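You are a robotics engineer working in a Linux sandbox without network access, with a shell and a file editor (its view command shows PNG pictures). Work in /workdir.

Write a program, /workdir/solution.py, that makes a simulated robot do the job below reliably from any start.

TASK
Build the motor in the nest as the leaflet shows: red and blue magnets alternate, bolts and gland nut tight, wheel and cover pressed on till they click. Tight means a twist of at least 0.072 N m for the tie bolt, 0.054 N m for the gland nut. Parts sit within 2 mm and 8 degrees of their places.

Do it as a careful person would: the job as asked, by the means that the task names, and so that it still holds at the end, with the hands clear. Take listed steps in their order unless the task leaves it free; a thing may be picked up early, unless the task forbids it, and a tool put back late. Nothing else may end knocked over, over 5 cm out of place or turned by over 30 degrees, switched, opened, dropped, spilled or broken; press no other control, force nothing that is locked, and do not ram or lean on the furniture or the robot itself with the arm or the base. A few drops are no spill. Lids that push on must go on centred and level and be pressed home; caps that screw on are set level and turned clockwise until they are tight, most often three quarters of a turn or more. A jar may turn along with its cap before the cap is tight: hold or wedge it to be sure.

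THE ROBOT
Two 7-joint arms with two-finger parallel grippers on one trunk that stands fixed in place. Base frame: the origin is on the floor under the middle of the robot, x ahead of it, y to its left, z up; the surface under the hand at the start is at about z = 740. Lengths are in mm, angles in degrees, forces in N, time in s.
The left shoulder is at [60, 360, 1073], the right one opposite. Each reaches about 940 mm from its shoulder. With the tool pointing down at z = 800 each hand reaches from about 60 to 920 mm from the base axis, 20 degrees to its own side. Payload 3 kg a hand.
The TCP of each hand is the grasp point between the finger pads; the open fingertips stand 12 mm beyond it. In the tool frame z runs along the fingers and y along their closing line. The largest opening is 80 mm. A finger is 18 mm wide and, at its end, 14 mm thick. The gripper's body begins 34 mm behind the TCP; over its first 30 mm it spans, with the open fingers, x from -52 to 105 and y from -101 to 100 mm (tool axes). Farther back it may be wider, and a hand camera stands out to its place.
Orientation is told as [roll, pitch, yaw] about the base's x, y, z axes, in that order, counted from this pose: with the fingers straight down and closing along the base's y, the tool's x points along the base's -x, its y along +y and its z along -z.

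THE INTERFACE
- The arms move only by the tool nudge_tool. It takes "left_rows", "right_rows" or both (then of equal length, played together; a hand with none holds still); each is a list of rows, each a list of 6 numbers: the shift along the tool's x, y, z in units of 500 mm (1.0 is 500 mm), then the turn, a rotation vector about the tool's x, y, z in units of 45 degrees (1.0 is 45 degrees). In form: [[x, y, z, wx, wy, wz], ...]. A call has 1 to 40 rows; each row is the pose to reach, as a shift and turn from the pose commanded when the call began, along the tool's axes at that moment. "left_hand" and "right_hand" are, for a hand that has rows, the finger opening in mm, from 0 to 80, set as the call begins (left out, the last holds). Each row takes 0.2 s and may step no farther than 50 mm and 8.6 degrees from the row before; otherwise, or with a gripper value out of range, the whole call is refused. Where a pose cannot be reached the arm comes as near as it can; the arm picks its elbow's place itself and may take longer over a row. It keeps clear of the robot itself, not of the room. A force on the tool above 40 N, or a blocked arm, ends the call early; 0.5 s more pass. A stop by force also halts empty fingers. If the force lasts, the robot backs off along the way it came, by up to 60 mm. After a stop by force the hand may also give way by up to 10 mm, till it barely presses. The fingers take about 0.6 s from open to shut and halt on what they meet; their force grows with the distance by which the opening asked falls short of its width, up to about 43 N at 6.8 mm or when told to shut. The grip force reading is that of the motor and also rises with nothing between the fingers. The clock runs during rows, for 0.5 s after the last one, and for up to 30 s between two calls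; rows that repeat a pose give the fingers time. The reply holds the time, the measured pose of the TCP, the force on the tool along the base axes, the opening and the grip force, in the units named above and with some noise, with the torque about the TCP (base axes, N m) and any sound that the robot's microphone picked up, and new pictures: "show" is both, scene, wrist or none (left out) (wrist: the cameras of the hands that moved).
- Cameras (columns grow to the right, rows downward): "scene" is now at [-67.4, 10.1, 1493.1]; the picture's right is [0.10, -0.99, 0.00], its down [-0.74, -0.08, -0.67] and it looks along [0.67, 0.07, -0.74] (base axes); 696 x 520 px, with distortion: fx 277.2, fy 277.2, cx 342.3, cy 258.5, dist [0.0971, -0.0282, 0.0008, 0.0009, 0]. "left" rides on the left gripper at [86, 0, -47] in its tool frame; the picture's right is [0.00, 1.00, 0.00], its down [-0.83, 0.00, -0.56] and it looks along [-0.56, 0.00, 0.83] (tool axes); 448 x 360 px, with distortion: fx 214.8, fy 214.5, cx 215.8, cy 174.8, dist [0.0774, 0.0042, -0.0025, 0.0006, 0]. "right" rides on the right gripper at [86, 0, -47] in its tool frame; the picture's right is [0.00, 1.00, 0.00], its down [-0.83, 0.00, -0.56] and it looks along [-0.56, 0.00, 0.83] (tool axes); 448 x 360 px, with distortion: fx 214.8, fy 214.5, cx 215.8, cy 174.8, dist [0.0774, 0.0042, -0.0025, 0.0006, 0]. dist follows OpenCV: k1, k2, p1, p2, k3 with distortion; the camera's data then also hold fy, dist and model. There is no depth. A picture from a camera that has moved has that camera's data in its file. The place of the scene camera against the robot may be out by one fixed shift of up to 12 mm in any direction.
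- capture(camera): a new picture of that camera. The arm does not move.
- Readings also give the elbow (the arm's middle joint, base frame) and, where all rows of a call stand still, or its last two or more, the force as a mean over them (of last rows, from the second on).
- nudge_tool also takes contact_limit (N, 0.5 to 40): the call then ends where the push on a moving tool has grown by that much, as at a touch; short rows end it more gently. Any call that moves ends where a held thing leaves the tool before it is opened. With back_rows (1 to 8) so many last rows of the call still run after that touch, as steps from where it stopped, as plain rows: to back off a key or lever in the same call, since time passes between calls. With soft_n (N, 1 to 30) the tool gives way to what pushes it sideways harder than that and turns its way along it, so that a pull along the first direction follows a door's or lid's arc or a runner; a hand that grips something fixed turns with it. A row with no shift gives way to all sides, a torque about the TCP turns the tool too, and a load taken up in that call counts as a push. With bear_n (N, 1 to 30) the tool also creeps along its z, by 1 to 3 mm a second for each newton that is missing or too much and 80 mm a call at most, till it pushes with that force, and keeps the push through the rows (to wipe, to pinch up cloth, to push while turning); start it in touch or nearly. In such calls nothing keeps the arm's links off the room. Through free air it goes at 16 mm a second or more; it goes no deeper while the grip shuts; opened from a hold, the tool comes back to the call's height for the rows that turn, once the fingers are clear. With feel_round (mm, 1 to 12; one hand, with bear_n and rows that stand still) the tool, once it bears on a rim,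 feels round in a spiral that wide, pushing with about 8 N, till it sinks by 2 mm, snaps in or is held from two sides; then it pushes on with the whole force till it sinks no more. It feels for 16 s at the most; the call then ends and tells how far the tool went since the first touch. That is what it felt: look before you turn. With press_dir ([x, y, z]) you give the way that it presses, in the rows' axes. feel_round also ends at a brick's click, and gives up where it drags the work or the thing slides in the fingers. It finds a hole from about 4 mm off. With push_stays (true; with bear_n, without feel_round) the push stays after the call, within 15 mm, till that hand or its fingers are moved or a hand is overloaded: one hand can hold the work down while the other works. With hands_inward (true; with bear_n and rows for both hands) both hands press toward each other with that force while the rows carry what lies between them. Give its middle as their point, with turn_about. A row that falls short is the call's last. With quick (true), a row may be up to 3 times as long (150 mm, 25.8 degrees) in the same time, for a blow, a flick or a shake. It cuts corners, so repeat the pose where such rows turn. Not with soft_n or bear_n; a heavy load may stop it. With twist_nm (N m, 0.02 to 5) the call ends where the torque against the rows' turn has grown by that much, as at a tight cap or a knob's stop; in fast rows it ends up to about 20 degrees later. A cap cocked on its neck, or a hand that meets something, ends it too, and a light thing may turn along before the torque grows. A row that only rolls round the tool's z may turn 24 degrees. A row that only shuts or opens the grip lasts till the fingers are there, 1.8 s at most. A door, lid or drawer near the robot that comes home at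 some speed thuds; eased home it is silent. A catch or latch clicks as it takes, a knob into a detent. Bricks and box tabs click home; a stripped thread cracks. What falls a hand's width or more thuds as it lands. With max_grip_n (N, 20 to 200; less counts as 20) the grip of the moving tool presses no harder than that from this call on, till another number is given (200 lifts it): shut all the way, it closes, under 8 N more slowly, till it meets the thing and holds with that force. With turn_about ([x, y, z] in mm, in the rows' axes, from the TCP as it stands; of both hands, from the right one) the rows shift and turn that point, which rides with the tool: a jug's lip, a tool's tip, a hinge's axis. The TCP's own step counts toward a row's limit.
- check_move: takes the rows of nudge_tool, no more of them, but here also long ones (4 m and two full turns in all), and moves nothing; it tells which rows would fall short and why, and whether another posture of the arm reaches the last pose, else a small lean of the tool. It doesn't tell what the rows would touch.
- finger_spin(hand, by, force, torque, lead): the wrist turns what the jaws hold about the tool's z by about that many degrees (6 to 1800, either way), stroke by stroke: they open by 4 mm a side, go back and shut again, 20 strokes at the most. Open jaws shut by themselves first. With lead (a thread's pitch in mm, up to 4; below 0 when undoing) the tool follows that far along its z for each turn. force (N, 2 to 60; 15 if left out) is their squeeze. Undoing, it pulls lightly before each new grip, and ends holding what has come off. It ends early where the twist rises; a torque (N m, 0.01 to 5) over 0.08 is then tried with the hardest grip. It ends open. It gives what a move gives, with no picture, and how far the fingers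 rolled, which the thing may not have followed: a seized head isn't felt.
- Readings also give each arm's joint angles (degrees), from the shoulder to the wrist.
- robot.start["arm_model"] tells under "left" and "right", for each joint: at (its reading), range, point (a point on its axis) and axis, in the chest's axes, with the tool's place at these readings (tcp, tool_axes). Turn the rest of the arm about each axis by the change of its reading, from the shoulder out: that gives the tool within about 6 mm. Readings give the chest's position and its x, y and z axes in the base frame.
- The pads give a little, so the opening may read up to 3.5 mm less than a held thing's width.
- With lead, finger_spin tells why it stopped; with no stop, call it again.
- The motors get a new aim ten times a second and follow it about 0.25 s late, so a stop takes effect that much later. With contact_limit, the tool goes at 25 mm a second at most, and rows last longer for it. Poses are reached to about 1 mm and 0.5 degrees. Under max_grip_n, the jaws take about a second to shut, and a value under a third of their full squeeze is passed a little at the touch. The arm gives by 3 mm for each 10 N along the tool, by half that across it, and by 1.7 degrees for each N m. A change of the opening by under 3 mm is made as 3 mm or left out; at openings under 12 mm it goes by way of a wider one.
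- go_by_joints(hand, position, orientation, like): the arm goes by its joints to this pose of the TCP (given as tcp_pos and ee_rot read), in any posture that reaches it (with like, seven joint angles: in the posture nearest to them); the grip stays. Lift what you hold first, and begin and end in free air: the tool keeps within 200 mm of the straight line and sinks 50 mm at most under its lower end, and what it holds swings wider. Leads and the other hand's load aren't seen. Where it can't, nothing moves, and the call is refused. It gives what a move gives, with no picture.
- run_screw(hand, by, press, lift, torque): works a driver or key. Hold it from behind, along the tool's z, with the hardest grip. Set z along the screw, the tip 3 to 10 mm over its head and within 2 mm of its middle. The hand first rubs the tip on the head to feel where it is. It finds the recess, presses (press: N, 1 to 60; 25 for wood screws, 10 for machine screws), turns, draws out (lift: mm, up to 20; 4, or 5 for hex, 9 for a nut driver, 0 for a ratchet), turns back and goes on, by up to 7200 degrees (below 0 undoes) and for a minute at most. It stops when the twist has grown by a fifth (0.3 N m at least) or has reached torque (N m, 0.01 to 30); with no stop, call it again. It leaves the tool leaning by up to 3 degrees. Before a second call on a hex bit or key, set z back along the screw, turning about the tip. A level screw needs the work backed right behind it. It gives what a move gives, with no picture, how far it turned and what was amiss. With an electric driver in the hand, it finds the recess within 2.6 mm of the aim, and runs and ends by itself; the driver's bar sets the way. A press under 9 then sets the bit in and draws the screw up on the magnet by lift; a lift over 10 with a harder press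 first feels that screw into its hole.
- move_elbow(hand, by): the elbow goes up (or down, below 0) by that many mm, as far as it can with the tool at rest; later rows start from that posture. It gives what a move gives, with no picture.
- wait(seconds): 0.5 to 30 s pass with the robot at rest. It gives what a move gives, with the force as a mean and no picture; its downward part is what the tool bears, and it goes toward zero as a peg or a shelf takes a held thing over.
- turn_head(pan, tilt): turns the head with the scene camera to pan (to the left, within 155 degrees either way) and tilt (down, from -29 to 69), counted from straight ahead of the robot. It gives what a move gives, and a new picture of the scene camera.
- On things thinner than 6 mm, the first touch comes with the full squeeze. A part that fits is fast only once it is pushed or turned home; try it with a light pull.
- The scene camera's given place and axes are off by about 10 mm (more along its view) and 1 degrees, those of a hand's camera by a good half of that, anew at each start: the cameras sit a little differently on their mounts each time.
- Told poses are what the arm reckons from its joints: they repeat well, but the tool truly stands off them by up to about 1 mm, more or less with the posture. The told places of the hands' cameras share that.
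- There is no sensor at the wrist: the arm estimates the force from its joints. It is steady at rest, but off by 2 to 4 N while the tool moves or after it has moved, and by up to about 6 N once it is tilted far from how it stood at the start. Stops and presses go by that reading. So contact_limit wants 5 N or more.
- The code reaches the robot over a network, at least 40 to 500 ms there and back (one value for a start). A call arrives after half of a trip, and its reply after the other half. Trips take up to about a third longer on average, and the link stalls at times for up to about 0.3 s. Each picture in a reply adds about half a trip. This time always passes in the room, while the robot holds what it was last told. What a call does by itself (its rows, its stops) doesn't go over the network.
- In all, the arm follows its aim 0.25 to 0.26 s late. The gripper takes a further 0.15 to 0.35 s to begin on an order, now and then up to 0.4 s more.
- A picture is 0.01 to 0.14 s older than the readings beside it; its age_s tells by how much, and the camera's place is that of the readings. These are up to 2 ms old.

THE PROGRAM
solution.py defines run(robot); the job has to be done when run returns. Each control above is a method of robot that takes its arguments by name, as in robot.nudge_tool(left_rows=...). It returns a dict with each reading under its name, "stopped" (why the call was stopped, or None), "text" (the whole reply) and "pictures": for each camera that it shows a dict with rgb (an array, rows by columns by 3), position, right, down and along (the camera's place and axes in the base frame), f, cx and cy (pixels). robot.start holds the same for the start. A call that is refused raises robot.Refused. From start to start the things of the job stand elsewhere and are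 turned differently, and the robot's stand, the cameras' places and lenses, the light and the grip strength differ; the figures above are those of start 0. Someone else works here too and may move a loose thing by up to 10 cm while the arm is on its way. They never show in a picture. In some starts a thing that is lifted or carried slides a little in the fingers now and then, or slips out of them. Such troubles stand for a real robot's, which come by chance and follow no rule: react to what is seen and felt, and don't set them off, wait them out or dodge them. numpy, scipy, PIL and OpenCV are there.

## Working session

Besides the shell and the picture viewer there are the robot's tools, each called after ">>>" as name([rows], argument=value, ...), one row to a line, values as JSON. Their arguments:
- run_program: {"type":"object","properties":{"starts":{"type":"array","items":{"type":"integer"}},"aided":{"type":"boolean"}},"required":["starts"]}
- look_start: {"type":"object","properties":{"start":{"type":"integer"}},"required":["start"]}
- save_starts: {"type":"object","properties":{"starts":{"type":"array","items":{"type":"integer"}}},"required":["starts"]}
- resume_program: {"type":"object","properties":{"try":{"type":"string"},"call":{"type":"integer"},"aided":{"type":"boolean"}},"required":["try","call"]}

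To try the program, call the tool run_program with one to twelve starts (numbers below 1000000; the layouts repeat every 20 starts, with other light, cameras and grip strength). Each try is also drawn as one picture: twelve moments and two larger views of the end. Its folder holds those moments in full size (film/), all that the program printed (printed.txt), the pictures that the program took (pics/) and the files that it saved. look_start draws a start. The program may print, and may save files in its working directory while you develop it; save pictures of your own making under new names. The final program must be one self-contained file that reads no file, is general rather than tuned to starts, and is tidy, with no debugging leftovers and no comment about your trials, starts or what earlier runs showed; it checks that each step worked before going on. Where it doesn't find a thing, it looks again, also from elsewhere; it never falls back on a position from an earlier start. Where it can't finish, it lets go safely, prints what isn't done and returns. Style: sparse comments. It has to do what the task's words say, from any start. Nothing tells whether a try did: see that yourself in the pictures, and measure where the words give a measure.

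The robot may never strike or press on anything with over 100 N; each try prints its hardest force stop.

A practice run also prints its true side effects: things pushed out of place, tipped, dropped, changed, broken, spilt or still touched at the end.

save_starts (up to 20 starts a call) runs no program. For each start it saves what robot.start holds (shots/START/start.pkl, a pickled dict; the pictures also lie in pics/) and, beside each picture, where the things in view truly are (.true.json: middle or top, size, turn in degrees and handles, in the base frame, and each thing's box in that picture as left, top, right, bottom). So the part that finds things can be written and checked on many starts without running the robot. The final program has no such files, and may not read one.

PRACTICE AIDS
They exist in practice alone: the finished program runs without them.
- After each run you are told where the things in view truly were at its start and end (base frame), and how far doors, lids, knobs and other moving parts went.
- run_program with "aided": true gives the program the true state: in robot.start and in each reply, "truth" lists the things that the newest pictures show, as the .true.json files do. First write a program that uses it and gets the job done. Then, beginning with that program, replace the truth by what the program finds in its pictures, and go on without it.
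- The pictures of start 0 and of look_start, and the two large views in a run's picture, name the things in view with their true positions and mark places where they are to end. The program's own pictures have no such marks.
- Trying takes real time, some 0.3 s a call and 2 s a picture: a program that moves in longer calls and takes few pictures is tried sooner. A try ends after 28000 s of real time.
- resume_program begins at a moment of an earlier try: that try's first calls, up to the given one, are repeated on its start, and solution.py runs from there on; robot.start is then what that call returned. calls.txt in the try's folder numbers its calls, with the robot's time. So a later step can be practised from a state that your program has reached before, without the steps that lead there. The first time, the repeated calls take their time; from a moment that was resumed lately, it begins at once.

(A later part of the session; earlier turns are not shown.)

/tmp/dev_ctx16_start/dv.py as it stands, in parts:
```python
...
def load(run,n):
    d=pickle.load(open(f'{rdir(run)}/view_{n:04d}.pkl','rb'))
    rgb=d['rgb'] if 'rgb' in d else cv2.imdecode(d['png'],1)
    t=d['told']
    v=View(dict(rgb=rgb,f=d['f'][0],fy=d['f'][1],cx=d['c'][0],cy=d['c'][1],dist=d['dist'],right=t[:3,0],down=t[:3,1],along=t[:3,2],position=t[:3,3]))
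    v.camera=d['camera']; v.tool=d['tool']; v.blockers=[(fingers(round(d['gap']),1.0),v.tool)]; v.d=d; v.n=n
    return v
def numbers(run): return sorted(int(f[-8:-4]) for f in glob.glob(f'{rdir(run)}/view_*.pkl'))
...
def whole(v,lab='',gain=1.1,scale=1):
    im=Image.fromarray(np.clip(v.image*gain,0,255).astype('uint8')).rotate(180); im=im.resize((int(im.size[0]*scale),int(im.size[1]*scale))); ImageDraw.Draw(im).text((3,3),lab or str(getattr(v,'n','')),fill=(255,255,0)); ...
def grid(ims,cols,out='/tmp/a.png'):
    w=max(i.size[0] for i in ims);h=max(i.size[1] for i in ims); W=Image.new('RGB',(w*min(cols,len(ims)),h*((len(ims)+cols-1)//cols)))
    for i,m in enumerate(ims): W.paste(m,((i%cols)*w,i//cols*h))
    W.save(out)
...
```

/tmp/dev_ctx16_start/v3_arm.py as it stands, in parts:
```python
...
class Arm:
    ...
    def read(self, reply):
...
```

```bash
cd /workdir/dev; cat v7_hands.py
```

```text
# ---------------------------------------------------------------- taking things

class Hands(Planner):
    def study(self, arm, part, T):
        """Looks at the part from beside the pose T; false if it has turned out to lie otherwise than was thought."""
        before = part.pose
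        self.send_home(self.other(arm))
        view = self.look(arm, self.viewpoint(arm, self.face(part), self.sideways(arm, T), 115, 22, part), 80)
        if not self.confirm(part, [view], 7):
            part.lost = True
            raise Trouble(f"the {part.name} is not where it was")
        if part.home is not None and part.plug and part.oriented:
            self.orient(part, [view])
        moved = untwist(inv(before) @ part.pose)
        return view if np.linalg.norm(moved[:3]) < 3.5 and np.linalg.norm(moved[3:]) < 8 else None

    def pick(self, part, plan):
        """Looks from the side and from just above, then grips the part; false if the plan has to be made anew."""
        arm, part.pose = plan.arm, plan.pose
        side_view = self.study(arm, part, plan.pose @ plan.grasp)
        if side_view is None:
            return False
        T = part.pose @ plan.grasp
        clear = self.rise(spread([T], fingers(round(plan.opening)).skin(5)), 10, 9)[0]
        view = self.look(arm, arm.drawn_in(shifted(T, z=max(clear, 12)), 0), min(80, plan.opening + 16))
        if not (self.confirm(part, [view], 3, keep=True) and self.confirm(part, [side_view, view], 3)):
            part.lost = True
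            raise Trouble(f"the {part.name} is not where it was")
        T = part.pose @ plan.grasp
        way = unit(UP - T[2, 1] * T[:3, 1])
        arm.move(shifted(T, *way * (arm.target[2, 3] - T[2, 3])), gap=plan.opening, rest=3)
        self.close_on(part, part.pose, plan)
        return True

    def close_on(self, part, at, plan):
        arm, hold, T = plan.arm, plan.hold, at @ plan.grasp
        for _ in range(2):
            arm.move(T, contact_limit=10, rest=2)
            if np.linalg.norm((arm.tool - T)[:3, 3]) < 2.5 or np.linalg.norm(arm.force) > 8:
                break
        if np.linalg.norm((arm.tool - T)[:3, 3]) > 2.5:
            raise Trouble(f"the fingers were stopped short of the {part.name}")
        shallow = (inv(plan.grasp) @ hold.frame)[2, 3] > 10.5
        for deeper in (0, 0.5, 0.5) if shallow else (0, 1.8):
            if deeper:
                arm.move(arm.target @ pose(z=deeper), rest=2)
            off = untwist(inv(T) @ arm.tool)
            stopped = arm.grip(0, rest=4) and arm.move(shifted(arm.target, z=0.5), gap=0, rest=4)
            gap = arm.gap
            if not stopped and max(1.0, hold.width - 4) < gap < hold.width + 2.5:
                arm.part, arm.hold, part.pose = part, hold, None
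                arm.grasp = arm.taken = plan.grasp @ twist(off * (1, 0, 1, 0, 1, 0))
                return
            arm.grip(hold.girth + 8)
            if not (hold.width < gap < hold.girth + 1 or shallow and gap < 1):
                break
        raise Trouble(f"the {part.name} was not gripped well")

    def let_go(self, arm, at=None):
        part, arm.part = arm.part, None
        part.pose = arm.load if at is None else at
        for _ in range(3):
            if not arm.grip(arm.hold.girth + 7, rest=4):
                break

    def set_aside(self, arm):
        """Sets the held part down, as flat as the hand can lay it, on a free place that either hand can get at."""
        part, now = arm.part, arm.load
        leans = np.array([pose(pitch=p) @ DOWN for p in np.arange(-44, 44.1, 0.5)])
        lowest, middle = (spread(leans @ inv(arm.grasp), points)[..., 2].min(1) for points in (part.shape.points, [part.shape.middle]))
        tips, body = (spread(leans, points)[..., 2].min(1) for points in (fingers(round(arm.hold.girth + 7)).points, HAND_SKIN))
        spares = np.max([0 * lowest, lowest - tips + 0.5, lowest - body + 5], 0)
        flattest = np.argmin(middle - lowest + 2 * spares)
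        level, spare = shifted(leans[flattest], z=-lowest[flattest]) @ inv(arm.grasp), spares[flattest]
        level = shifted(level, *-apply(level, part.shape.middle)[:2])
        spots = lattice(420, 20) + (530, self.nest[1, 3], TABLE)
        spots = spots[(spots[:, 0] > 380) & (spots[:, 0] < 720)]
        room = np.vstack([Shape(Slab(Disc(r), z, z)).skin(20) for r, z in ((min(85, part.shape.radius + 22), 1), (75, 44), (115, 55))])
        spots = spots[self.rise(spots[:, None] + room, 14, 1) <= 0]
        way = np.linalg.norm(spots - now[:3, 3], axis=1) + np.linalg.norm(spots - self.nest[:3, 3], axis=1)
        places = np.array([pose(*spot, yaw) @ level for spot in spots[np.argsort(way)[:25]] for yaw in range(0, 360, 30)])
        T = pose(z=spare) @ places @ arm.grasp
        cost = (np.repeat(np.sort(way)[:25], 12) / 40 + arm.strain(T) + self.crowding(arm, T)
                + 0.02 * np.abs(arm.swing(T) - arm.swing(arm.tool)))
        cost[self.rise(spread(places, part.shape.skin(8)), 12, -1) > 0] = np.inf
        if not np.isfinite(cost.min()):
            raise Trouble(f"there is no room to set the {part.name} down")
        T = T[cost.argmin()]
        self.travel(arm, shifted(T, z=8), rest=1)
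        arm.move(shifted(T, z=-1), contact_limit=7, rest=2)
        self.let_go(arm, self.rested(part, places[cost.argmin()]))
        unsteady = spare > 4 or abs(wrap(tilt_of(level), 90)) > 4 or part.slender and abs(level[2, 2]) > 0.5
        part.lost = unsteady or not part.oriented

    def hand_over(self, arm):
        """The other hand takes the part over in the air, in a hold from which it can go in; false if it cannot."""
        part, other = arm.part, self.other(arm)
        for (grasp, plan), turn in itertools.product(self.meetings(arm, part, arm.grasp, arm.hold)[:60], (50, -50, 0)):
            A, B = plan.pose @ grasp, plan.pose @ plan.grasp
            askance, behind = (B @ pose(z=-110, yaw=yaw) for yaw in (turn * part.slender, 0))
            if (np.isfinite(other.strain(askance)) and self.rise(other.body([askance]), 20, 18, part)[0] <= 0
                    and all(a.posture(T) is not None for a, T in ((arm, A), (other, B), (other, behind), (other, askance)))
                    and hand_gap(A, arm.gap, self.route(other, askance, 80), 80).min() > 25):
                break
        else:
            return False
        arm.grasp = arm.taken = grasp
        self.travel(arm, A, rest=2)
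        try:
            views = [self.look(other, askance, 80)]
            other.move(behind, gap=plan.opening)
            other.move(B @ pose(z=-35), step=20, rest=3, show=True)
            views.append(other.view())
            arm.grip(None, rest=1)
            seen = self.sight_held(arm, views)
            other.move(seen @ plan.grasp @ pose(z=-25), rest=2)
            self.close_on(part, seen, plan)
        except Trouble:
            self.back_away(other)
            raise
        self.let_go(arm)
        part.pose = None
        self.back_away(arm)
        return True

    def back_away(self, arm):
        arm.move(arm.target @ pose(z=-40), step=10)
        arm.move(arm.drawn_in(arm.target @ pose(z=-100)))
        self.send_home(arm)

    def sight_held(self, arm, views):
        """The pose of the part in this hand, as the other hand's views show it."""
        shape, hand = arm.part.shape, hand_at(arm.tool, arm.gap)
        turns = [arm.tool @ pose(pitch=a) @ inv(arm.grasp) for a in range(-12, 13, 4)]
        T = scan(views, shape, turns, lattice(5, 1.0, range(-5, 6)), hand)[0][1]
        fits = [settle(views, shape, P, (1.5, 1.5, 1.5, 2, 2, 2), hand) for P in (arm.load, T)]
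        fit = fits[fits[1].score > fits[0].score + 0.04]
        return fit.pose if fit.score > 0.25 else arm.load

    def fetch(self, part):
        """Gets the part into a hand that can put it in, and returns that arm."""
        for _ in range(6):
            if part.lost:
                self.find(part)
            if not part.oriented:
                part.oriented = self.orient(part, self.look_round(part.middle, 150, 4, part))
            picks = self.picks(part)
            plan = self.direct_plan(part, picks)
            if plan is None or plan.cost > 14:
                picks = self.picks(part, True)
                plan = self.direct_plan(part, picks)
            if plan and part.oriented and plan.cost < max(22, picks[0].cost + 6):
                if self.pick(part, plan):
                    return plan.arm
                continue
            if not picks:
                break
            if part.slender or min(map(tilt_of, self.guises(part))) > 25:
                takeovers = {arm: self.takeovers(self.other(arm), part) for arm in self.arms}
                passing = [p for p in picks if takeovers[p.arm]][:300]
                plan = next((p for p in passing if any(pairings(part, p.grasp, p.hold, takeovers[p.arm]))), picks[0])
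                if self.pick(part, plan):
                    arm = self.other(plan.arm) if self.hand_over(plan.arm) else plan.arm
                    if part.oriented and arm is not plan.arm:
                        return arm
                    self.set_aside(arm)
            elif self.pick(part, picks[0]):
                self.set_aside(picks[0].arm)
        part.lost = part.pose is not None
        raise Trouble(f"no hand can get at the {part.name}")
```

```bash
cd /workdir/dev; python3 - <<'E'
exec(open('dv.py').read())
run='044_start415'
ims=[whole(load(run,n),scale=0.9) for n in (70,71,75,76,77,116)if n in numbers(run)]
grid(ims,3)
E
cd ../runs; awk '/== fit bolt 1/,/## state.*FAILED/' 044_start420/log.txt | cut -c1-200 | head -70
```

```text
== fit bolt 1 t=900
   confirm v268 True 0.49 [-0.31 -0.09 -0.07  0.36 -0.   -0.  ] (104.7,-89.9,3.9 y-0.0 t0.4) TRUE[105, -90, 39] z4..74 y-90 t0
   confirm v269 True 0.61 [-0.01  0.74 -0.13 -0.07  0.13  0.02] (104.6,-89.2,3.8 y0.0 t0.3) TRUE[105, -90, 39] z4..74 y-90 t0
   confirm v269 True 0.55 [ 0.26 -0.45 -0.33 -0.15 -0.02 -0.  ] (105.0,-90.4,3.6 y-0.0 t0.2) TRUE[105, -90, 39] z4..74 y-90 t0
   gripped left (-0.0,0.0,55.3 y-75.0 t180.0) lean 0 cost 6 gap 3.1 j [ 34.  53. -12.  79.  13.  49. -57.]
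   [274 ] heard: thud
DROPPED bolt 1 row 6 of 27 at (95.6,-76.1,79.6 y14.5 t0.1)
   confirm v280 False 0.15 [-1.11  0.88  0.1   0.17  0.07 -0.  ] (106.8,-87.0,4.1 y-0.0 t0.2) TRUE[105, -126, 39] z4..74 y-90 t0
   recognise v282 212 0.56 (93.8,-15.0,3.3 y98.0 t88.2) TRUE[89, 21, 3] z-4..11 y6 t88
   FOUND bolt 1 (93.7,-15.0,2.1 y99.4 t88.0) TRUE[89, 21, 3] z-4..11 y6 t88
   STROKE bolt 1 (93.7,-15.0,2.1 y99.4 t88.0) (15, array([0.95, 0.31, 0.  ])) 68 False
   confirm v287 True 0.82 [ 0.32 -0.01  0.03  0.2  -0.4   0.05] (100.1,-306.6,5.1 y0.0 t0.4) TRUE[99, -307, 159] z92..226 y-90 t0
   confirm v288 True 0.74 [ 0.1  -0.17 -0.09 -0.13 -0.42  0.57] (101.0,-307.0,5.0 y0.6 t0.8) 
   confirm v288 True 0.77 [ 0.05 -0.11 -0.11 -0.09 -0.03  0.27] (100.2,-306.9,5.0 y0.3 t0.4) 
   gripped right (0.2,-0.0,199.5 y0.0 t179.8) lean 0 cost 3 gap 41.7 j [22. 32. -5. 92.  3. 56. 15.]
   in hand v292 0.66 0 [ 0.06  0.1   0.54  0.04 -0.17 -0.06] load (134.9,17.2,34.8 y0.3 t12.4) 
   confirm v292 True 0.63 [ 0.29 -1.16 -0.05 -0.03 -0.    0.41] (94.3,-15.1,2.1 y99.8 t88.0) TRUE[89, 21, 3] z-4..11 y6 t88
   STROKE bolt 1 (94.3,-15.1,2.1 y99.8 t88.0) (15, array([ 0.14, -0.99, -0.  ])) 519 True
   STROKE bolt 1 (94.3,-15.1,2.1 y99.8 t88.0) (15, array([ 0.14, -0.99, -0.  ])) 519 False
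   in hand v297 0.64 0 [ 0.12  0.12  0.54 -0.19 -0.23 -0.04] load (139.6,-1.9,33.5 y0.1 t11.5) 
   confirm v297 True 0.48 [-0.56 -0.81 -0.04 -0.01 -0.    0.13] (96.4,-37.9,2.1 y99.9 t88.0) TRUE[92, -2, 3] z-4..11 y6 t88
   STROKE bolt 1 (96.4,-37.9,2.1 y99.9 t88.0) (13, array([0.81, 0.59, 0.  ])) 521 False
   [299 ] row 23 (right): touch
   in hand v302 0.64 0 [ 0.09  0.14  0.49 -0.03 -0.08  0.09] load (152.6,3.4,35.0 y0.1 t13.2) 
   confirm v302 True 0.63 [-0.5  -0.56 -0.05 -0.    0.   -1.72] (107.1,-36.9,2.0 y91.8 t88.0) TRUE[107, 0, 3] z-4..10 y-179 t88
   STROKE bolt 1 (107.1,-36.9,2.0 y91.8 t88.0) (15, array([0.81, 0.59, 0.  ])) 528 False
   [304 ] row 23 (right): touch
   in hand v307 0.59 0 [0.06 0.14 0.51 0.08 0.22 0.05] load (167.9,4.7,36.1 y-0.0 t14.9) TRUE[136, -18, 184] z112..257 y-89 t15
   confirm v307 True 0.64 [-0.27 -0.85 -0.05 -0.02  0.   -0.57] (116.4,-36.7,2.0 y84.8 t88.0) TRUE[120, -1, 3] z-4..11 y-4 t88
   STROKE bolt 1 (116.4,-36.7,2.0 y84.8 t88.0) (17, array([0.95, 0.31, 0.  ])) 532 False
   [309 ] row 22 (right): touch
   [310 ] row 1 (right): touch
   in hand v312 0.63 0 [ 0.09  0.13  0.55  0.16  0.42 -0.  ] load (175.0,-3.7,37.0 y0.0 t15.4) TRUE[142, -27, 185] z112..257 y-89 t15
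   confirm v312 True 0.66 [-0.04 -0.23 -0.02 -0.05  0.01  1.68] (123.0,-37.7,2.0 y80.1 t88.1) TRUE[130, -2, 3] z-4..10 y169 t88
   STROKE bolt 1 (123.0,-37.7,2.0 y80.1 t88.1) (18, array([-0.59,  0.81,  0.  ])) 568 False
   [314 ] row 22 (right): touch
   in hand v317 0.59 0 [0.06 0.13 0.62 0.17 0.43 0.05] load (165.3,7.2,35.8 y-0.0 t14.9) TRUE[133, -16, 184] z112..256 y-89 t15
   confirm v317 True 0.59 [ 0.07 -0.73 -0.03 -0.03  0.    0.59] (114.4,-36.0,2.0 y87.1 t88.1) TRUE[117, 0, 3] z-4..10 y-5 t88
   STROKE bolt 1 (114.4,-36.0,2.0 y87.1 t88.1) (17, array([1., 0., 0.])) 568 False
   [320 ] row 1 (right): touch
   in hand v322 0.63 0 [ 0.12  0.13  0.65  0.22  1.01 -0.05] load (162.0,-4.3,33.9 y0.3 t13.1) 
   confirm v322 True 0.6 [ 0.19 -0.02 -0.01 -0.03  0.    0.33] (114.7,-36.0,2.0 y87.4 t88.1) TRUE[117, 0, 3] z-4..10 y-5 t88
   STROKE bolt 1 (114.7,-36.0,2.0 y87.4 t88.1) (17, array([1., 0., 0.])) 569 False
   [324 ] row 23 (right): touch
   in hand v327 0.65 0 [ 0.07  0.03  0.13 -0.    0.07 -0.07] load (175.1,6.1,37.0 y15.2 t15.2) TRUE[143, -17, 186] z114..257 y-74 t15
   confirm v327 True 0.55 [ 0.26 -0.47 -0.02 -0.01  0.   -0.99] (127.5,-37.9,2.0 y80.1 t88.1) TRUE[134, -2, 3] z-4..10 y175 t88
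   STROKE bolt 1 (127.5,-37.9,2.0 y80.1 t88.1) (19, array([-0.59,  0.81,  0.  ])) 572 False
   [329 ] row 23 (right): touch
   in hand v332 0.63 0 [ 0.07  0.01  0.13  0.03  0.04 -0.16] load (163.4,18.3,37.3 y14.9 t15.3) TRUE[132, -6, 186] z114..258 y-74 t16
   confirm v332 True 0.53 [ 0.45  0.24  0.02 -0.01  0.   -1.09] (119.4,-36.3,2.0 y85.4 t88.1) TRUE[123, 0, 3] z-4..10 y1 t88
   STROKE bolt 1 (119.4,-36.3,2.0 y85.4 t88.1) (18, array([-0.11, -0.99, -0.  ])) 617 False
   in hand v337 0.65 0 [ 0.05  0.01  0.13 -0.09 -0.1  -0.07] load (163.0,-11.6,35.8 y15.0 t12.2) 
   confirm v337 True 0.62 [-0.46 -0.11 -0.03 -0.03  0.    0.98] (118.6,-56.8,2.0 y86.3 t88.2) TRUE[122, -21, 3] z-4..10 y3 t88
   STROKE bolt 1 (118.6,-56.8,2.0 y86.3 t88.2) (16, array([0.81, 0.59, 0.  ])) 625 False
   [339 ] row 23 (right): touch
   in hand v342 0.63 0 [ 0.05 -0.    0.24 -0.07 -0.08 -0.01] load (175.9,-4.0,36.8 y15.0 t14.5) TRUE[145, -26, 186] z114..258 y-74 t15
   confirm v342 True 0.57 [ 0.18  0.12  0.   -0.03  0.01  0.41] (127.1,-54.3,2.0 y80.4 t88.2) TRUE[133, -22, 3] z-4..10 y177 t88
   STROKE bolt 1 (127.1,-54.3,2.0 y80.4 t88.2) (18, array([-0.59,  0.81,  0.  ])) 628 False
   in hand v347 0.64 0 [ 0.05  0.01  0.18 -0.02 -0.05 -0.01] load (151.1,24.5,37.5 y45.2 t14.3) TRUE[120, 3, 187] z116..258 y-45 t15
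   confirm v347 True 0.56 [ 0.37  1.1   0.05  0.02 -0.   -0.91] (118.9,-52.8,2.0 y85.9 t88.2) TRUE[122, -20, 3] z-4..10 y167 t88
   STROKE bolt 1 (118.9,-52.8,2.0 y85.9 t88.2) (16, array([0.81, 0.59, 0.  ])) 629 False
   [350 ] row 1 (right): touch
   in hand v352 0.65 0 [ 0.05 -0.02  0.15 -0.09  0.32 -0.05] load (154.2,15.0,36.6 y45.1 t13.7) TRUE[124, -4, 186] z115..257 y-45 t13
   confirm v352 True 0.6 [ 0.02 -0.58 -0.03 -0.01  0.   -1.72] (124.3,-56.0,2.0 y84.1 t88.2) TRUE[129, -20, 3] z-4..10 y173 t88
   STROKE bolt 1 (124.3,-56.0,2.0 y84.1 t88.2) (17, array([-0.95,  0.31,  0.  ])) 631 False
   [354 ] row 23 (right): touch
   in hand v357 0.66 0 [ 0.01 -0.01  0.13  0.04  0.21 -0.08] load (140.5,14.0,36.4 y45.1 t12.4) TRUE[113, -4, 187] z116..257 y-45 t12
   confirm v357 True 0.55 [ 0.39 -0.21 -0.01 -0.05 -0.    2.95] (111.1,-54.9,2.0 y93.5 t88.2) TRUE[110, -19, 3] z-4..10 y-170 t88
   STROKE bolt 1 (111.1,-54.9,2.0 y93.5 t88.2) (14, array([-0.03,  1.  ,  0.  ])) 815 True
   STROKE bolt 1 (111.1,-54.9,2.0 y93.5 t88.2) (14, array([-0.03,  1.  ,  0.  ])) 815 False
```

View /tmp/a.png

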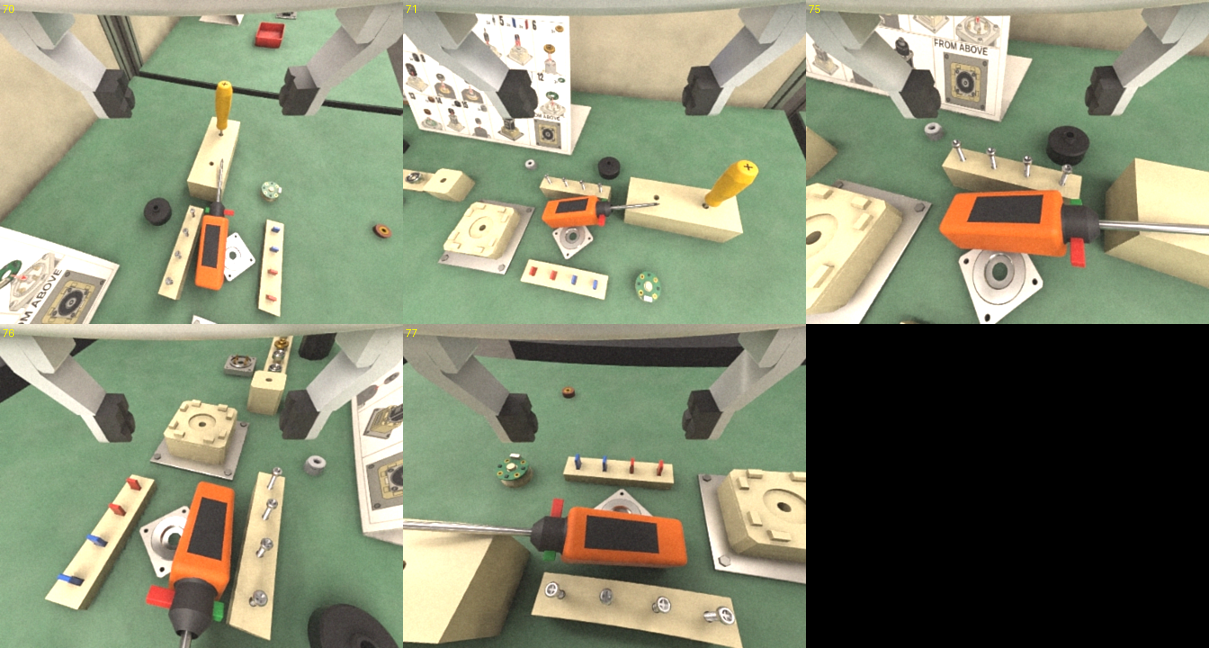

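```bash
cd /workdir/dev; cat v6_plans.py; cd ../runs; awk '/== fit bolt 1/,/## state.*FAILED/' 044_start420/log.txt | grep -v "in hand" | cut -c1-170 | tail -n +52 | head -90
```

```text
# ---------------------------------------------------------------- choosing how to take things

STROKE = 20.0


@functools.lru_cache(None)
def grasps(part, fine):
    """All tool poses, in the part's frame, at which only the pads touch it; their holds, flaws, and fitness for placing."""
    near, found = HAND_SKIN[np.linalg.norm(HAND_SKIN, axis=1) < 125], []
    upright_only = part.shape in (DRIVER, WHEEL, COVER, NUT)
    for hold, pitch in itertools.product(part.holds, range(-180, 180, 5 if fine else 10)):
        pads = fingers(round(hold.width + 2.5)).skin(4)
        corner = np.clip(6.5 * np.sin(np.radians(2 * pitch)), -5, 5) * (part.shape.height < 25 or hold.ends)
        offs = [(0, corner)]
        if fine:
            offs += [(k * hold.aside, corner) for k in (-1, -0.5, 0.5, 1)] if hold.aside else [(0, x) for x in (-5.5, -3, 3, 5.5)]
        for (aside, along), jaw in itertools.product(offs, hold.jaws or range(0, 360, 10 if fine else 15)):
            G = hold.frame @ pose(yaw=jaw) @ pose(aside, pitch=pitch) @ DOWN @ pose(along, 0, -hold.short - hold.out)
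            if hold.jaws or not jaw:
                free = part.shape.distance(apply(G, pads)).min() > 0.2 and part.shape.distance(apply(G, near)).min() > 3
            if free:
                placing = hold.placing and (not pitch and not along if upright_only else abs(pitch) <= 15 and not aside)
                found.append((G, hold, 0.3 * abs(aside) + 0.8 * abs(along - corner), placing))
    return tuple(np.array(column) for column in zip(*found))


def hand_gap(A, gap_a, poses, gap_b):
    """How much room there is between a hand at A and one at each of the poses; the fingers need less of it."""
    back = inv(A) @ np.asarray(poses)
    tips, body, mine = spread(back, fingers(round(gap_b)).skin(4)), spread(back, HAND_SKIN), fingers(round(gap_a))
    return np.min([mine.distance(tips).min(1) + 5, mine.distance(body).min(1)]
                  + [shape.distance(points).min(1) for shape in (PALM, CUFF) for points in (tips, body)], 0)


def pairings(part, grasp, hold, takeovers):
    """The takeovers that a hand with this grasp leaves room for: (this grasp, theirs, its hold, cost)."""
    for mine, (theirs, their_hold, cost) in itertools.product([grasp, part.flip @ grasp][:1 + part.flips], takeovers):
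        room = hand_gap(mine, hold.girth + 7, [theirs @ pose(z=-d) for d in (0, 15, 40)], their_hold.girth + 13).min()
        if room > 6.5:
            yield mine, theirs, their_hold, cost + 0.5 * max(0, 14 - room)


def pushes(part, tight):
    """Where the driver's bit can be set beside the part, the ways to push from there, and the part's moves.
    In a tight spot the bit is set closer, and a long part may be turned by its ends."""
    foot, axis, outline = np.r_[part.middle[:2], TABLE + 3], part.pose[:3, 2] * (1, 1, 0), hull(apply(part.pose, part.shape.points))
    ways, long = Disc(1).p @ np.eye(2, 3), part.shape.height > 60 and np.linalg.norm(axis) > 0.9
    if long:
        ways = np.vstack([*(-unit(axis), unit(axis))[:1 + tight], ways[np.abs(ways @ axis) < 0.7]])
    found = [(foot, way, pose(*STROKE * way)) for way in ways]
    for end, turn in itertools.product((-0.36, 0.36) if long and tight else (), (-UP, UP)):
        lever = end * part.shape.height * axis
        found.append((foot + lever, unit(np.cross(turn, lever)), about(foot - lever, turn * np.degrees(STROKE / 2 / np.linalg.norm(lever)))))
    spots, ways, moves = map(np.array, zip(*found))
    rays = spots[:, None] - ways[:, None] * np.arange(0, 70, 0.5)[:, None]
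    return rays[np.arange(len(ways)), (outline.outside(rays) > (4.8 if tight else 6.5)).argmax(1)], ways, moves


class Plan:
    def __init__(self, cost, arm, part_pose, grasp, hold, placing, opening):
        self.cost, self.arm, self.pose, self.grasp, self.hold = cost, arm, part_pose, grasp, hold
        self.placing, self.opening = placing, opening


class Planner(Sight):
    def guises(self, part):
        """The poses in which the part looks as it does now."""
        P = part.pose
        if not part.period and 6 < tilt_of(P) < 174:
            P = P @ pose(yaw=np.degrees(np.arctan2(P[2, 1], P[2, 0])))
        return [P, P @ part.flip] if part.flips else [P]

    def crowding(self, arm, poses, *without, care=1.0):
        """A cost for poses that bring the hand's body near to things."""
        cost, near = np.zeros(len(poses)), np.arange(len(poses))
        for side, above, price in ((15, 12, 3.0), (8, 5, 4.0), (4 * care, 2.5 * care, np.inf)):
            parts = [i[self.rise(arm.body(poses[i]), side, above, *without) > 0] for i in np.split(near, range(600, len(near), 600))
                     if len(i)]
            near = np.concatenate(parts) if parts else near
            cost[near] += price
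        return cost

    def picks(self, part, fine=False, care=1.0):
        """The ways to take the part from where it lies, best first. If a fine search finds none, it is made again with
        less room to spare."""
        G, holds, flaws, placing = grasps(part, fine)
        plans, sunk = [], self.rise(spread([part.pose], part.shape.skin(4)), -2, 0, part)[0]
        for P, hold in itertools.product(self.guises(part), part.holds):
            P = shifted(P, z=sunk if -3 < sunk < 1.2 else 0)
            T = P @ G
            chosen = np.flatnonzero((holds == hold) & (lean(T) < 43) & (np.abs(T[:, 2, 1]) < 0.45))
            if not len(chosen):
                continue
            T = T[chosen]
            tips = [self.rise(spread(T, fingers(round(gap)).skin(5)), 0.6, 0.6, part)
                    for gap in (hold.width, hold.girth + 6, hold.girth + 13)]
            palm = self.rise(spread(T, PALM.skin(11)), 5 * care, 2.8 * care, part)
            back = np.max([0 * palm, palm, *tips[:2]], 0) / np.cos(np.radians(lean(T)))
            T[:, :3, 3] -= back[:, None] * T[:, :3, 2]
            roomy = tips[2] < back + 0.1
            base = (0.9 * lean(T) + 2.0 * back + 3.0 * ~roomy + 40 * np.abs(T[:, 2, 1]) + flaws[chosen]
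                    + 6.0 * (hold is not part.holds[0]) + 0.014 * hold.width ** 2 * hold.ends + 25 * (1 - care))
            base[hold.short + back > 12.1 - 0.5 * care] = np.inf
            for arm in self.arms:
                cost = base + arm.strain(T)
                ok = np.flatnonzero(np.isfinite(cost))
                cost[ok] += self.crowding(arm, T[ok], part, care=care)
                plans += [Plan(cost[i], arm, P, inv(P) @ T[i], hold, placing[chosen[i]], hold.girth + (13 if roomy[i] else 6))
                          for i in ok if np.isfinite(cost[i])]
        return self.picks(part, True, 0.2) if fine and care == 1 and not plans else sorted(plans, key=lambda plan: plan.cost)

    def drop(self, part, poses, hold):
        """How far over its seat the part has to be let go to keep the fingertips off the motor."""
        return np.maximum(0, np.max([self.rise(spread(poses, fingers(round(gap)).skin(5)), 0.2, 0.7, part)
                                     for gap in (hold.width + 1, hold.girth + 6)], 0))

    def placements(self, arm, part, grasp, hold, start):
        """The cost of each way to put the part in with this grasp, and its goal; best first."""
        goals = np.array([self.goal(part) @ pose(yaw=a) for a in range(0, 360, part.period or 15)])
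        T = goals @ grasp
        cost = arm.strain(T) + 0.01 * np.abs(arm.swing(T) - arm.swing(start))
        cost[arm.stretch(pose(z=part.entry + 10) @ T) > STRETCH] = np.inf
        ok = np.flatnonzero(np.isfinite(cost))
        if len(ok):
            drop = self.drop(part, T[ok], hold)
            T[ok, 2, 3] += drop
            cost[ok] += np.where(drop > part.loose, np.inf, 0.7 * drop) + self.crowding(arm, T[ok], part)
        return np.sort(cost), goals[np.argsort(cost)]

    def direct_plan(self, part, picks):
        """The best of the picks from which the part can go straight into the motor."""
        best, least, cheapest = None, np.inf, np.inf
        for plan in [p for p in picks if p.placing][:150]:
            if plan.cost + cheapest > least + 3:
                break
            cost = self.placements(plan.arm, part, plan.grasp, plan.hold, plan.pose @ plan.grasp)[0][0]
            cheapest = min(cheapest, cost)
            if plan.cost + cost < least:
                best, least = plan, plan.cost + cost
        return best

    def takeovers(self, arm, part):
        """The straight grasps with which this arm can put the part in: (grasp, hold, cost)."""
        G, holds, _, placing = grasps(part, False)
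        found = [(G[i], holds[i], self.placements(arm, part, G[i], holds[i], arm.home)[0][0])
                 for i in np.flatnonzero(placing & (G[:, 2, 2] < -0.999))]
        return [takeover for takeover in found if np.isfinite(takeover[2])]

    def meetings(self, arm, part, grasp, hold):
        """Pairs of this hand's grasp and a plan for the other to take the part over in the air; best first."""
        other, plans = self.other(arm), []
        spots = [(x, y, TABLE + z) for x in (400, 460, 520) for y in (-70, 0, 70) for z in (75, 150, 230, 320)]
        turns = [pose(yaw=way) @ pose(roll=-arm.sign * tilt) @ pose(yaw=spin) @ DOWN
                 for way in (-25, 0, 25) for tilt in range(15, 91, 15) for spin in range(0, 360, 15)]
        A = np.array([shifted(R, *spot) for spot in spots for R in turns])
        A = A[np.isfinite(arm.strain(A))]
        for mine, theirs, their_hold, price in pairings(part, grasp, hold, self.takeovers(other, part)):
            B = A @ inv(mine) @ theirs
            cost = (arm.strain(A) + other.strain(B) + other.strain(B @ pose(z=-110)) + (lean(A) ** 2 + 1.5 * lean(B) ** 2) / 1500
                    + (A[:, 2, 3] - TABLE) / 15 + price)
            cost[(arm.sign * (arm.wrist(A) - other.wrist(B))[:, 1] < 250) | (lean(B) > 95)] = np.inf
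            best = np.argsort(cost)[:60]
            best = best[np.isfinite(cost[best])]
            if len(best):
                load = spread(A[best] @ inv(mine), part.shape.skin(8))
                points = [load, arm.body(A[best]), *(other.body(B[best] @ pose(z=-d)) for d in (0, 55, 110))]
                ups = np.maximum(self.rise(np.concatenate(points, 1), 25, 22, part), TABLE + 45 - load[..., 2].min(1)).clip(0)
                plans += [(mine, Plan(cost[k] + up / 15, other, shifted(A[k] @ inv(mine), z=up), theirs, their_hold, True,
                                      their_hold.girth + 13)) for k, up in zip(best, ups)]
        return sorted(plans, key=lambda pair: pair[1].cost)

    def driving(self, arm, grasp, tip):
        """The hand's pose that has the driver's tip at this point."""
        return min((arm.leaned(pose(*tip, yaw) @ grasp, tip, 14) for yaw in range(0, 360, 15)),
                   key=lambda T: arm.strain(T) + 0.2 * lean(T) + 0.03 * abs(arm.swing(T) - arm.swing(arm.tool)))

    def trouble(self, part, T, fine=False):
        """The cost of taking the part from the pose T, with the driver in its stand."""
        driver = self.parts["driver"]
        now, part.pose, driver.pose = (part.pose, driver.pose), T, self.goal(driver)
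        picks = self.picks(part) or fine and self.picks(part, True)
        part.pose, driver.pose = now
        return picks[0].cost if picks else np.inf

    def stroke(self, part, arm, grasp, known, tight=False):
        """The first of the strokes with which the driver's bit can push the part to where it is easier to take:
        the hand's pose and the way, or None. known keeps the costs of the places tried."""
        driver, skin, middle = self.parts["driver"], apply(part.pose, part.shape.skin(4)) + 2 * UP, part.middle
        tips, ways, moves = pushes(part, tight)
        far = tips.mean(0) + 45 * unit((middle - arm.shoulder) * (1, 1, 0))
        hand = shifted(self.driving(arm, grasp, far), *-far)

        def cell(S):
            return tuple(np.round(np.r_[apply(S, middle)[:2] / 16, 3 * (S @ part.pose)[:2, 2]]))

        here = cell(np.eye(4))
        known[here] = self.trouble(part, part.pose, True)
        best, least, places, seen = None, known[here] - 8, [(np.eye(4), None, 0)], {here}
        for S, first, count in places:
            if count == 13 or least < 14 + 2 * count or len(seen) > 500:
                break
            new = np.array([i for i, move in enumerate(moves) if cell(S @ move) not in seen], int)
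            if len(new):
                new = new[self.rise(spread(S @ moves[new], skin), -0.7 if tight else 4, 0, part, driver) <= 0]
            for along in (0, STROKE / 2, STROKE):
                if len(new):
                    T = np.array([shifted(hand, *tip) for tip in apply(S, tips[new] + along * ways[new])])
                    tool = np.concatenate([arm.body(T), spread(T @ inv(grasp), DRIVER.skin(5))], 1)
                    new = new[np.isfinite(arm.strain(T)) & (self.rise(tool, 1 if tight else 3, 1, part, driver) <= 0)]
            for i in new:
                there = cell(S @ moves[i])
                if there not in seen:
                    seen.add(there)
                    places.append((S @ moves[i], first or (shifted(hand, *tips[i]), ways[i]), count + 1))
                    if there not in known:
                        known[there] = self.trouble(part, S @ moves[i] @ part.pose)
                    if known[there] + 2 * count < least:
                        best, least = places[-1][1], known[there] + 2 * count
        return best if best or tight or known[here] < 70 else self.stroke(part, arm, grasp, known, True)
   STROKE bolt 1 (124.3,-56.0,2.0 y84.1 t88.2) (17, array([-0.95,  0.31,  0.  ])) 631 False
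   [354 ] row 23 (right): touch
   confirm v357 True 0.55 [ 0.39 -0.21 -0.01 -0.05 -0.    2.95] (111.1,-54.9,2.0 y93.5 t88.2) TRUE[110, -19, 3] z-4..10 y-170 t88
   STROKE bolt 1 (111.1,-54.9,2.0 y93.5 t88.2) (14, array([-0.03,  1.  ,  0.  ])) 815 True
   STROKE bolt 1 (111.1,-54.9,2.0 y93.5 t88.2) (14, array([-0.03,  1.  ,  0.  ])) 815 False
   [359 ] row 23 (right): touch
   confirm v362 True 0.56 [ 0.33 -0.14 -0.01 -0.    0.   -0.86] (109.2,-34.1,2.0 y92.6 t88.3) TRUE[108, 2, 3] z-4..10 y-171 t88
   STROKE bolt 1 (109.2,-34.1,2.0 y92.6 t88.3) (16, array([0.95, 0.31, 0.  ])) 815 False
   [364 ] row 23 (right): touch
   confirm v367 True 0.68 [ 0.34 -1.35 -0.06 -0.03  0.01 -1.5 ] (120.1,-34.5,2.0 y84.7 t88.3) TRUE[124, 1, 3] z-4..11 y171 t88
   STROKE bolt 1 (120.1,-34.5,2.0 y84.7 t88.3) (18, array([-0.12, -0.99, -0.  ])) 815 False
   confirm v372 True 0.66 [ 0.33 -0.49 -0.02 -0.03  0.    0.11] (119.3,-54.3,2.0 y84.8 t88.3) TRUE[123, -18, 3] z-4..11 y172 t88
   STROKE bolt 1 (119.3,-54.3,2.0 y84.8 t88.3) (16, array([-1.,  0.,  0.])) 818 False
   [374 ] row 23 (right): touch
   confirm v377 True 0.57 [-0.09 -0.02 -0.02 -0.02 -0.    0.86] (106.3,-54.3,1.9 y98.5 t88.3) TRUE[102, -18, 3] z-4..11 y-175 t88
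   STROKE bolt 1 (106.3,-54.3,1.9 y98.5 t88.3) (14, array([1., 0., 0.])) 818 False
   [379 ] row 23 (right): touch
   confirm v382 True 0.57 [-0.04 -0.37 -0.03 -0.03  0.    1.32] (119.1,-53.8,1.9 y87.0 t88.4) TRUE[121, -18, 3] z-4..10 y167 t88
   STROKE bolt 1 (119.1,-53.8,1.9 y87.0 t88.4) (16, array([0.81, 0.59, 0.  ])) 819 False
   [384 ] row 22 (right): touch
   confirm v387 True 0.71 [-0.6  -1.43 -0.09 -0.07  0.01  1.78] (126.5,-54.2,1.9 y82.4 t88.4) TRUE[132, -19, 3] z-4..10 y179 t88
   STROKE bolt 1 (126.5,-54.2,1.9 y82.4 t88.4) (17, array([1., 0., 0.])) 821 False
   [390 ] row 1 (right): touch
   confirm v392 True 0.65 [ 0.21 -0.16 -0.01 -0.02  0.    0.43] (129.8,-55.4,1.9 y82.8 t88.5) TRUE[135, -19, 3] z-4..10 y-17 t88
   STROKE bolt 1 (129.8,-55.4,1.9 y82.8 t88.5) (18, array([1., 0., 0.])) 821 False
   [394 ] row 22 (right): touch
   confirm v397 True 0.73 [-0.27 -1.58 -0.1  -0.04  0.01 -2.39] (140.4,-57.7,1.8 y74.0 t88.5) TRUE[151, -23, 3] z-4..10 y163 t88
   STROKE bolt 1 (140.4,-57.7,1.8 y74.0 t88.5) (19, array([-0.59,  0.81,  0.  ])) 833 False
   confirm v402 True 0.65 [-0.    0.1  -0.01 -0.02  0.    2.95] (128.8,-47.5,1.8 y77.0 t88.5) TRUE[137, -16, 3] z-4..11 y-12 t88
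   STROKE bolt 1 (128.8,-47.5,1.8 y77.0 t88.5) (19, array([-0.59,  0.81,  0.  ])) 833 False
   confirm v407 True 0.67 [ 0.18 -0.44 -0.02 -0.04  0.    1.48] (118.8,-48.8,1.8 y84.8 t88.6) TRUE[123, -13, 3] z-3..10 y173 t88
   STROKE bolt 1 (118.8,-48.8,1.8 y84.8 t88.6) (17, array([0.81, 0.59, 0.  ])) 833 False
   [409 ] row 23 (right): touch
   lowered to 0.5 (99.8,-307.0,5.5 y-0.1 t0.2) force [-0.1 -2.4  0.7]
   sunk [ 0.1 -0.3  0.5]
   confirm v416 True 0.74 [-1.12 -1.04  0.14 -0.49  0.54 -0.91] (100.8,-307.1,5.1 y0.7 t0.7) 
   confirm v419 True 0.49 [-0.43 -0.16 -0.01  0.01 -0.   -0.49] (126.2,-44.7,2.6 y-102.7 t88.5) TRUE[132, -15, 3] z-4..10 y-13 t88
no hand can get at the bolt 1
   recognise v426 190 0.63 (124.7,-49.8,2.7 y77.4 t88.5) TRUE[132, -15, 3] z-4..10 y-13 t88
   FOUND bolt 1 (124.6,-49.8,2.1 y82.0 t88.0) TRUE[132, -15, 3] z-4..10 y-13 t88
   STROKE bolt 1 (124.6,-49.8,2.1 y82.0 t88.0) (17, array([-0.59,  0.81,  0.  ])) 92 False
   confirm v431 True 0.8 [-0.51  0.31  0.    0.08  0.52 -0.66] (99.3,-306.6,5.1 y0.0 t1.1) TRUE[102, -305, 159] z91..227 y-90 t1
   confirm v432 True 0.75 [ 0.14 -0.67  0.05 -0.22 -0.14  0.35] (99.8,-307.7,5.1 y0.4 t1.1) 
   confirm v432 True 0.75 [-0.07 -0.43  0.24 -0.09  0.03  0.42] (99.2,-307.2,5.3 y0.4 t1.2) 
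   gripped right (0.3,-0.0,199.3 y-0.0 t179.9) lean 1 cost 4 gap 42.1 j [21. 33. -5. 89.  3. 59. 15.]
   confirm v436 True 0.53 [ 0.87 -0.5   0.01 -0.03  0.    0.69] (125.9,-50.4,2.2 y82.7 t88.1) TRUE[132, -15, 3] z-4..10 y-13 t88
   STROKE bolt 1 (125.9,-50.4,2.2 y82.7 t88.1) (17, array([-0.59,  0.81,  0.  ])) 99 False
   confirm v441 True 0.55 [-0.44 -1.27 -0.07 -0.01  0.   -2.17] (118.5,-48.7,2.1 y86.9 t88.1) TRUE[123, -13, 3] z-4..10 y173 t88
   STROKE bolt 1 (118.5,-48.7,2.1 y86.9 t88.1) (16, array([0.81, 0.59, 0.  ])) 225 False
   confirm v446 True 0.44 [ 0.05  0.88  0.03  0.01 -0.   -0.97] (124.3,-45.9,2.1 y79.5 t88.1) TRUE[132, -14, 3] z-4..10 y-13 t88
   STROKE bolt 1 (124.3,-45.9,2.1 y79.5 t88.1) (17, array([-0.59,  0.81,  0.  ])) 227 False
   [448 ] row 22 (right): touch
   confirm v451 True 0.46 [ 0.3   0.02  0.01 -0.02  0.   -0.06] (113.5,-47.6,2.1 y85.9 t88.1) TRUE[118, -11, 3] z-4..11 y172 t88
   STROKE bolt 1 (113.5,-47.6,2.1 y85.9 t88.1) (15, array([-0.81,  0.59,  0.  ])) 231 False
   [453 ] row 22 (right): touch
   confirm v456 True 0.42 [-0.18 -0.31 -0.02 -0.    0.   -0.2 ] (101.8,-47.2,2.1 y98.5 t88.1) TRUE[99, -11, 3] z-3..9 y-174 t88
   STROKE bolt 1 (101.8,-47.2,2.1 y98.5 t88.1) (13, array([1., 0., 0.])) 249 False
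   [458 ] row 22 (right): touch
   confirm v461 True 0.61 [-0.28 -0.08 -0.03 -0.01  0.   -1.24] (114.4,-47.3,2.1 y90.8 t88.1) TRUE[116, -11, 3] z-4..10 y168 t88
   STROKE bolt 1 (114.4,-47.3,2.1 y90.8 t88.1) (16, array([-0.81,  0.59,  0.  ])) 252 False
   confirm v466 True 0.56 [-0.01 -0.91 -0.04 -0.01  0.   -0.43] (102.8,-46.1,2.1 y96.8 t88.1) TRUE[101, -10, 3] z-4..10 y-6 t88
   STROKE bolt 1 (102.8,-46.1,2.1 y96.8 t88.1) (14, array([1., 0., 0.])) 253 False
   confirm v471 True 0.51 [ 0.34 -1.04 -0.03 -0.05  0.01  1.49] (114.6,-46.8,2.1 y85.5 t88.2) TRUE[119, -11, 3] z-4..11 y173 t88
   STROKE bolt 1 (114.6,-46.8,2.1 y85.5 t88.2) (16, array([0.95, 0.31, 0.  ])) 253 False
   confirm v476 True 0.66 [ 0.07 -0.03 -0.01 -0.03  0.01  2.12] (124.9,-49.5,2.1 y74.8 t88.2) TRUE[137, -15, 3] z-4..10 y159 t88
   STROKE bolt 1 (124.9,-49.5,2.1 y74.8 t88.2) (18, array([-0.59,  0.81,  0.  ])) 258 False
   confirm v481 True 0.61 [ 0.14 -0.02 -0.01 -0.03  0.    1.51] (115.9,-43.0,2.1 y82.7 t88.2) TRUE[123, -11, 3] z-4..10 y-19 t88
   STROKE bolt 1 (115.9,-43.0,2.1 y82.7 t88.2) (17, array([-0.59,  0.81,  0.  ])) 264 False
   [483 ] row 23 (right): touch
   confirm v486 True 0.6 [ 0.   -0.8  -0.05 -0.05  0.    1.42] (105.9,-44.7,2.1 y90.5 t88.3) TRUE[109, -8, 3] z-4..10 y4 t88
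   STROKE bolt 1 (105.9,-44.7,2.1 y90.5 t88.3) (15, array([-0.81,  0.59,  0.  ])) 267 False
   confirm v491 True 0.46 [-0.35 -0.54 -0.04 -0.02  0.   -0.62] (92.9,-44.2,2.0 y96.3 t88.3) TRUE[92, -8, 3] z-4..10 y-176 t88
   STROKE bolt 1 (92.9,-44.2,2.0 y96.3 t88.3) (13, array([1., 0., 0.])) 268 False
   confirm v496 True 0.65 [-0.38 -0.16 -0.04 -0.01  0.   -0.5 ] (104.8,-44.2,2.0 y89.4 t88.3) TRUE[108, -8, 3] z-4..10 y3 t88
   STROKE bolt 1 (104.8,-44.2,2.0 y89.4 t88.3) (15, array([-0.09, -1.  , -0.  ])) 277 False
   [498 ] row 22 (right): touch
   confirm v501 True 0.58 [-0.65 -0.58 -0.06 -0.05  0.    1.73] (104.4,-64.8,2.0 y91.1 t88.3) TRUE[107, -29, 3] z-4..10 y5 t88
   STROKE bolt 1 (104.4,-64.8,2.0 y91.1 t88.3) (13, array([0.81, 0.59, 0.  ])) 278 False
TIME LIMIT
== withdraw  t=1801
== put_back driver t=1801
   lowered to 0.2 (100.6,-308.4,5.2 y-0.3 t0.5) force [ 0.3 -1.9 -0.5]
   sunk [-0.3 -0.8  0.2]
   confirm v506 True 0.76 [-0.6   0.92  0.09  1.05  0.21  1.31] (101.0,-306.9,5.1 y-0.3 t1.1) 
## state 506 t=1819 ok
## state 508 t=1824 ok
== fit bolt 2 t=1824
   confirm v509 True 0.64 [-0.07  0.51 -0.05  0.05  0.13 -0.  ] (104.9,-126.5,4.0 y-0.0 t0.1) TRUE[105, -126, 39] z4..74 y-90 t0
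   confirm v510 True 0.45 [-0.7   0.66 -0.19 -0.18  0.07  0.01] (105.1,-126.9,3.8 y0.0 t0.2) TRUE[105, -126, 39] z4..74 y-90 t0
   confirm v510 True 0.54 [-0.15 -0.11 -0.16 -0.03  0.16  0.  ] (104.6,-126.6,3.8 y0.0 t0.3) TRUE[105, -126, 39] z4..74 y-90 t0
```

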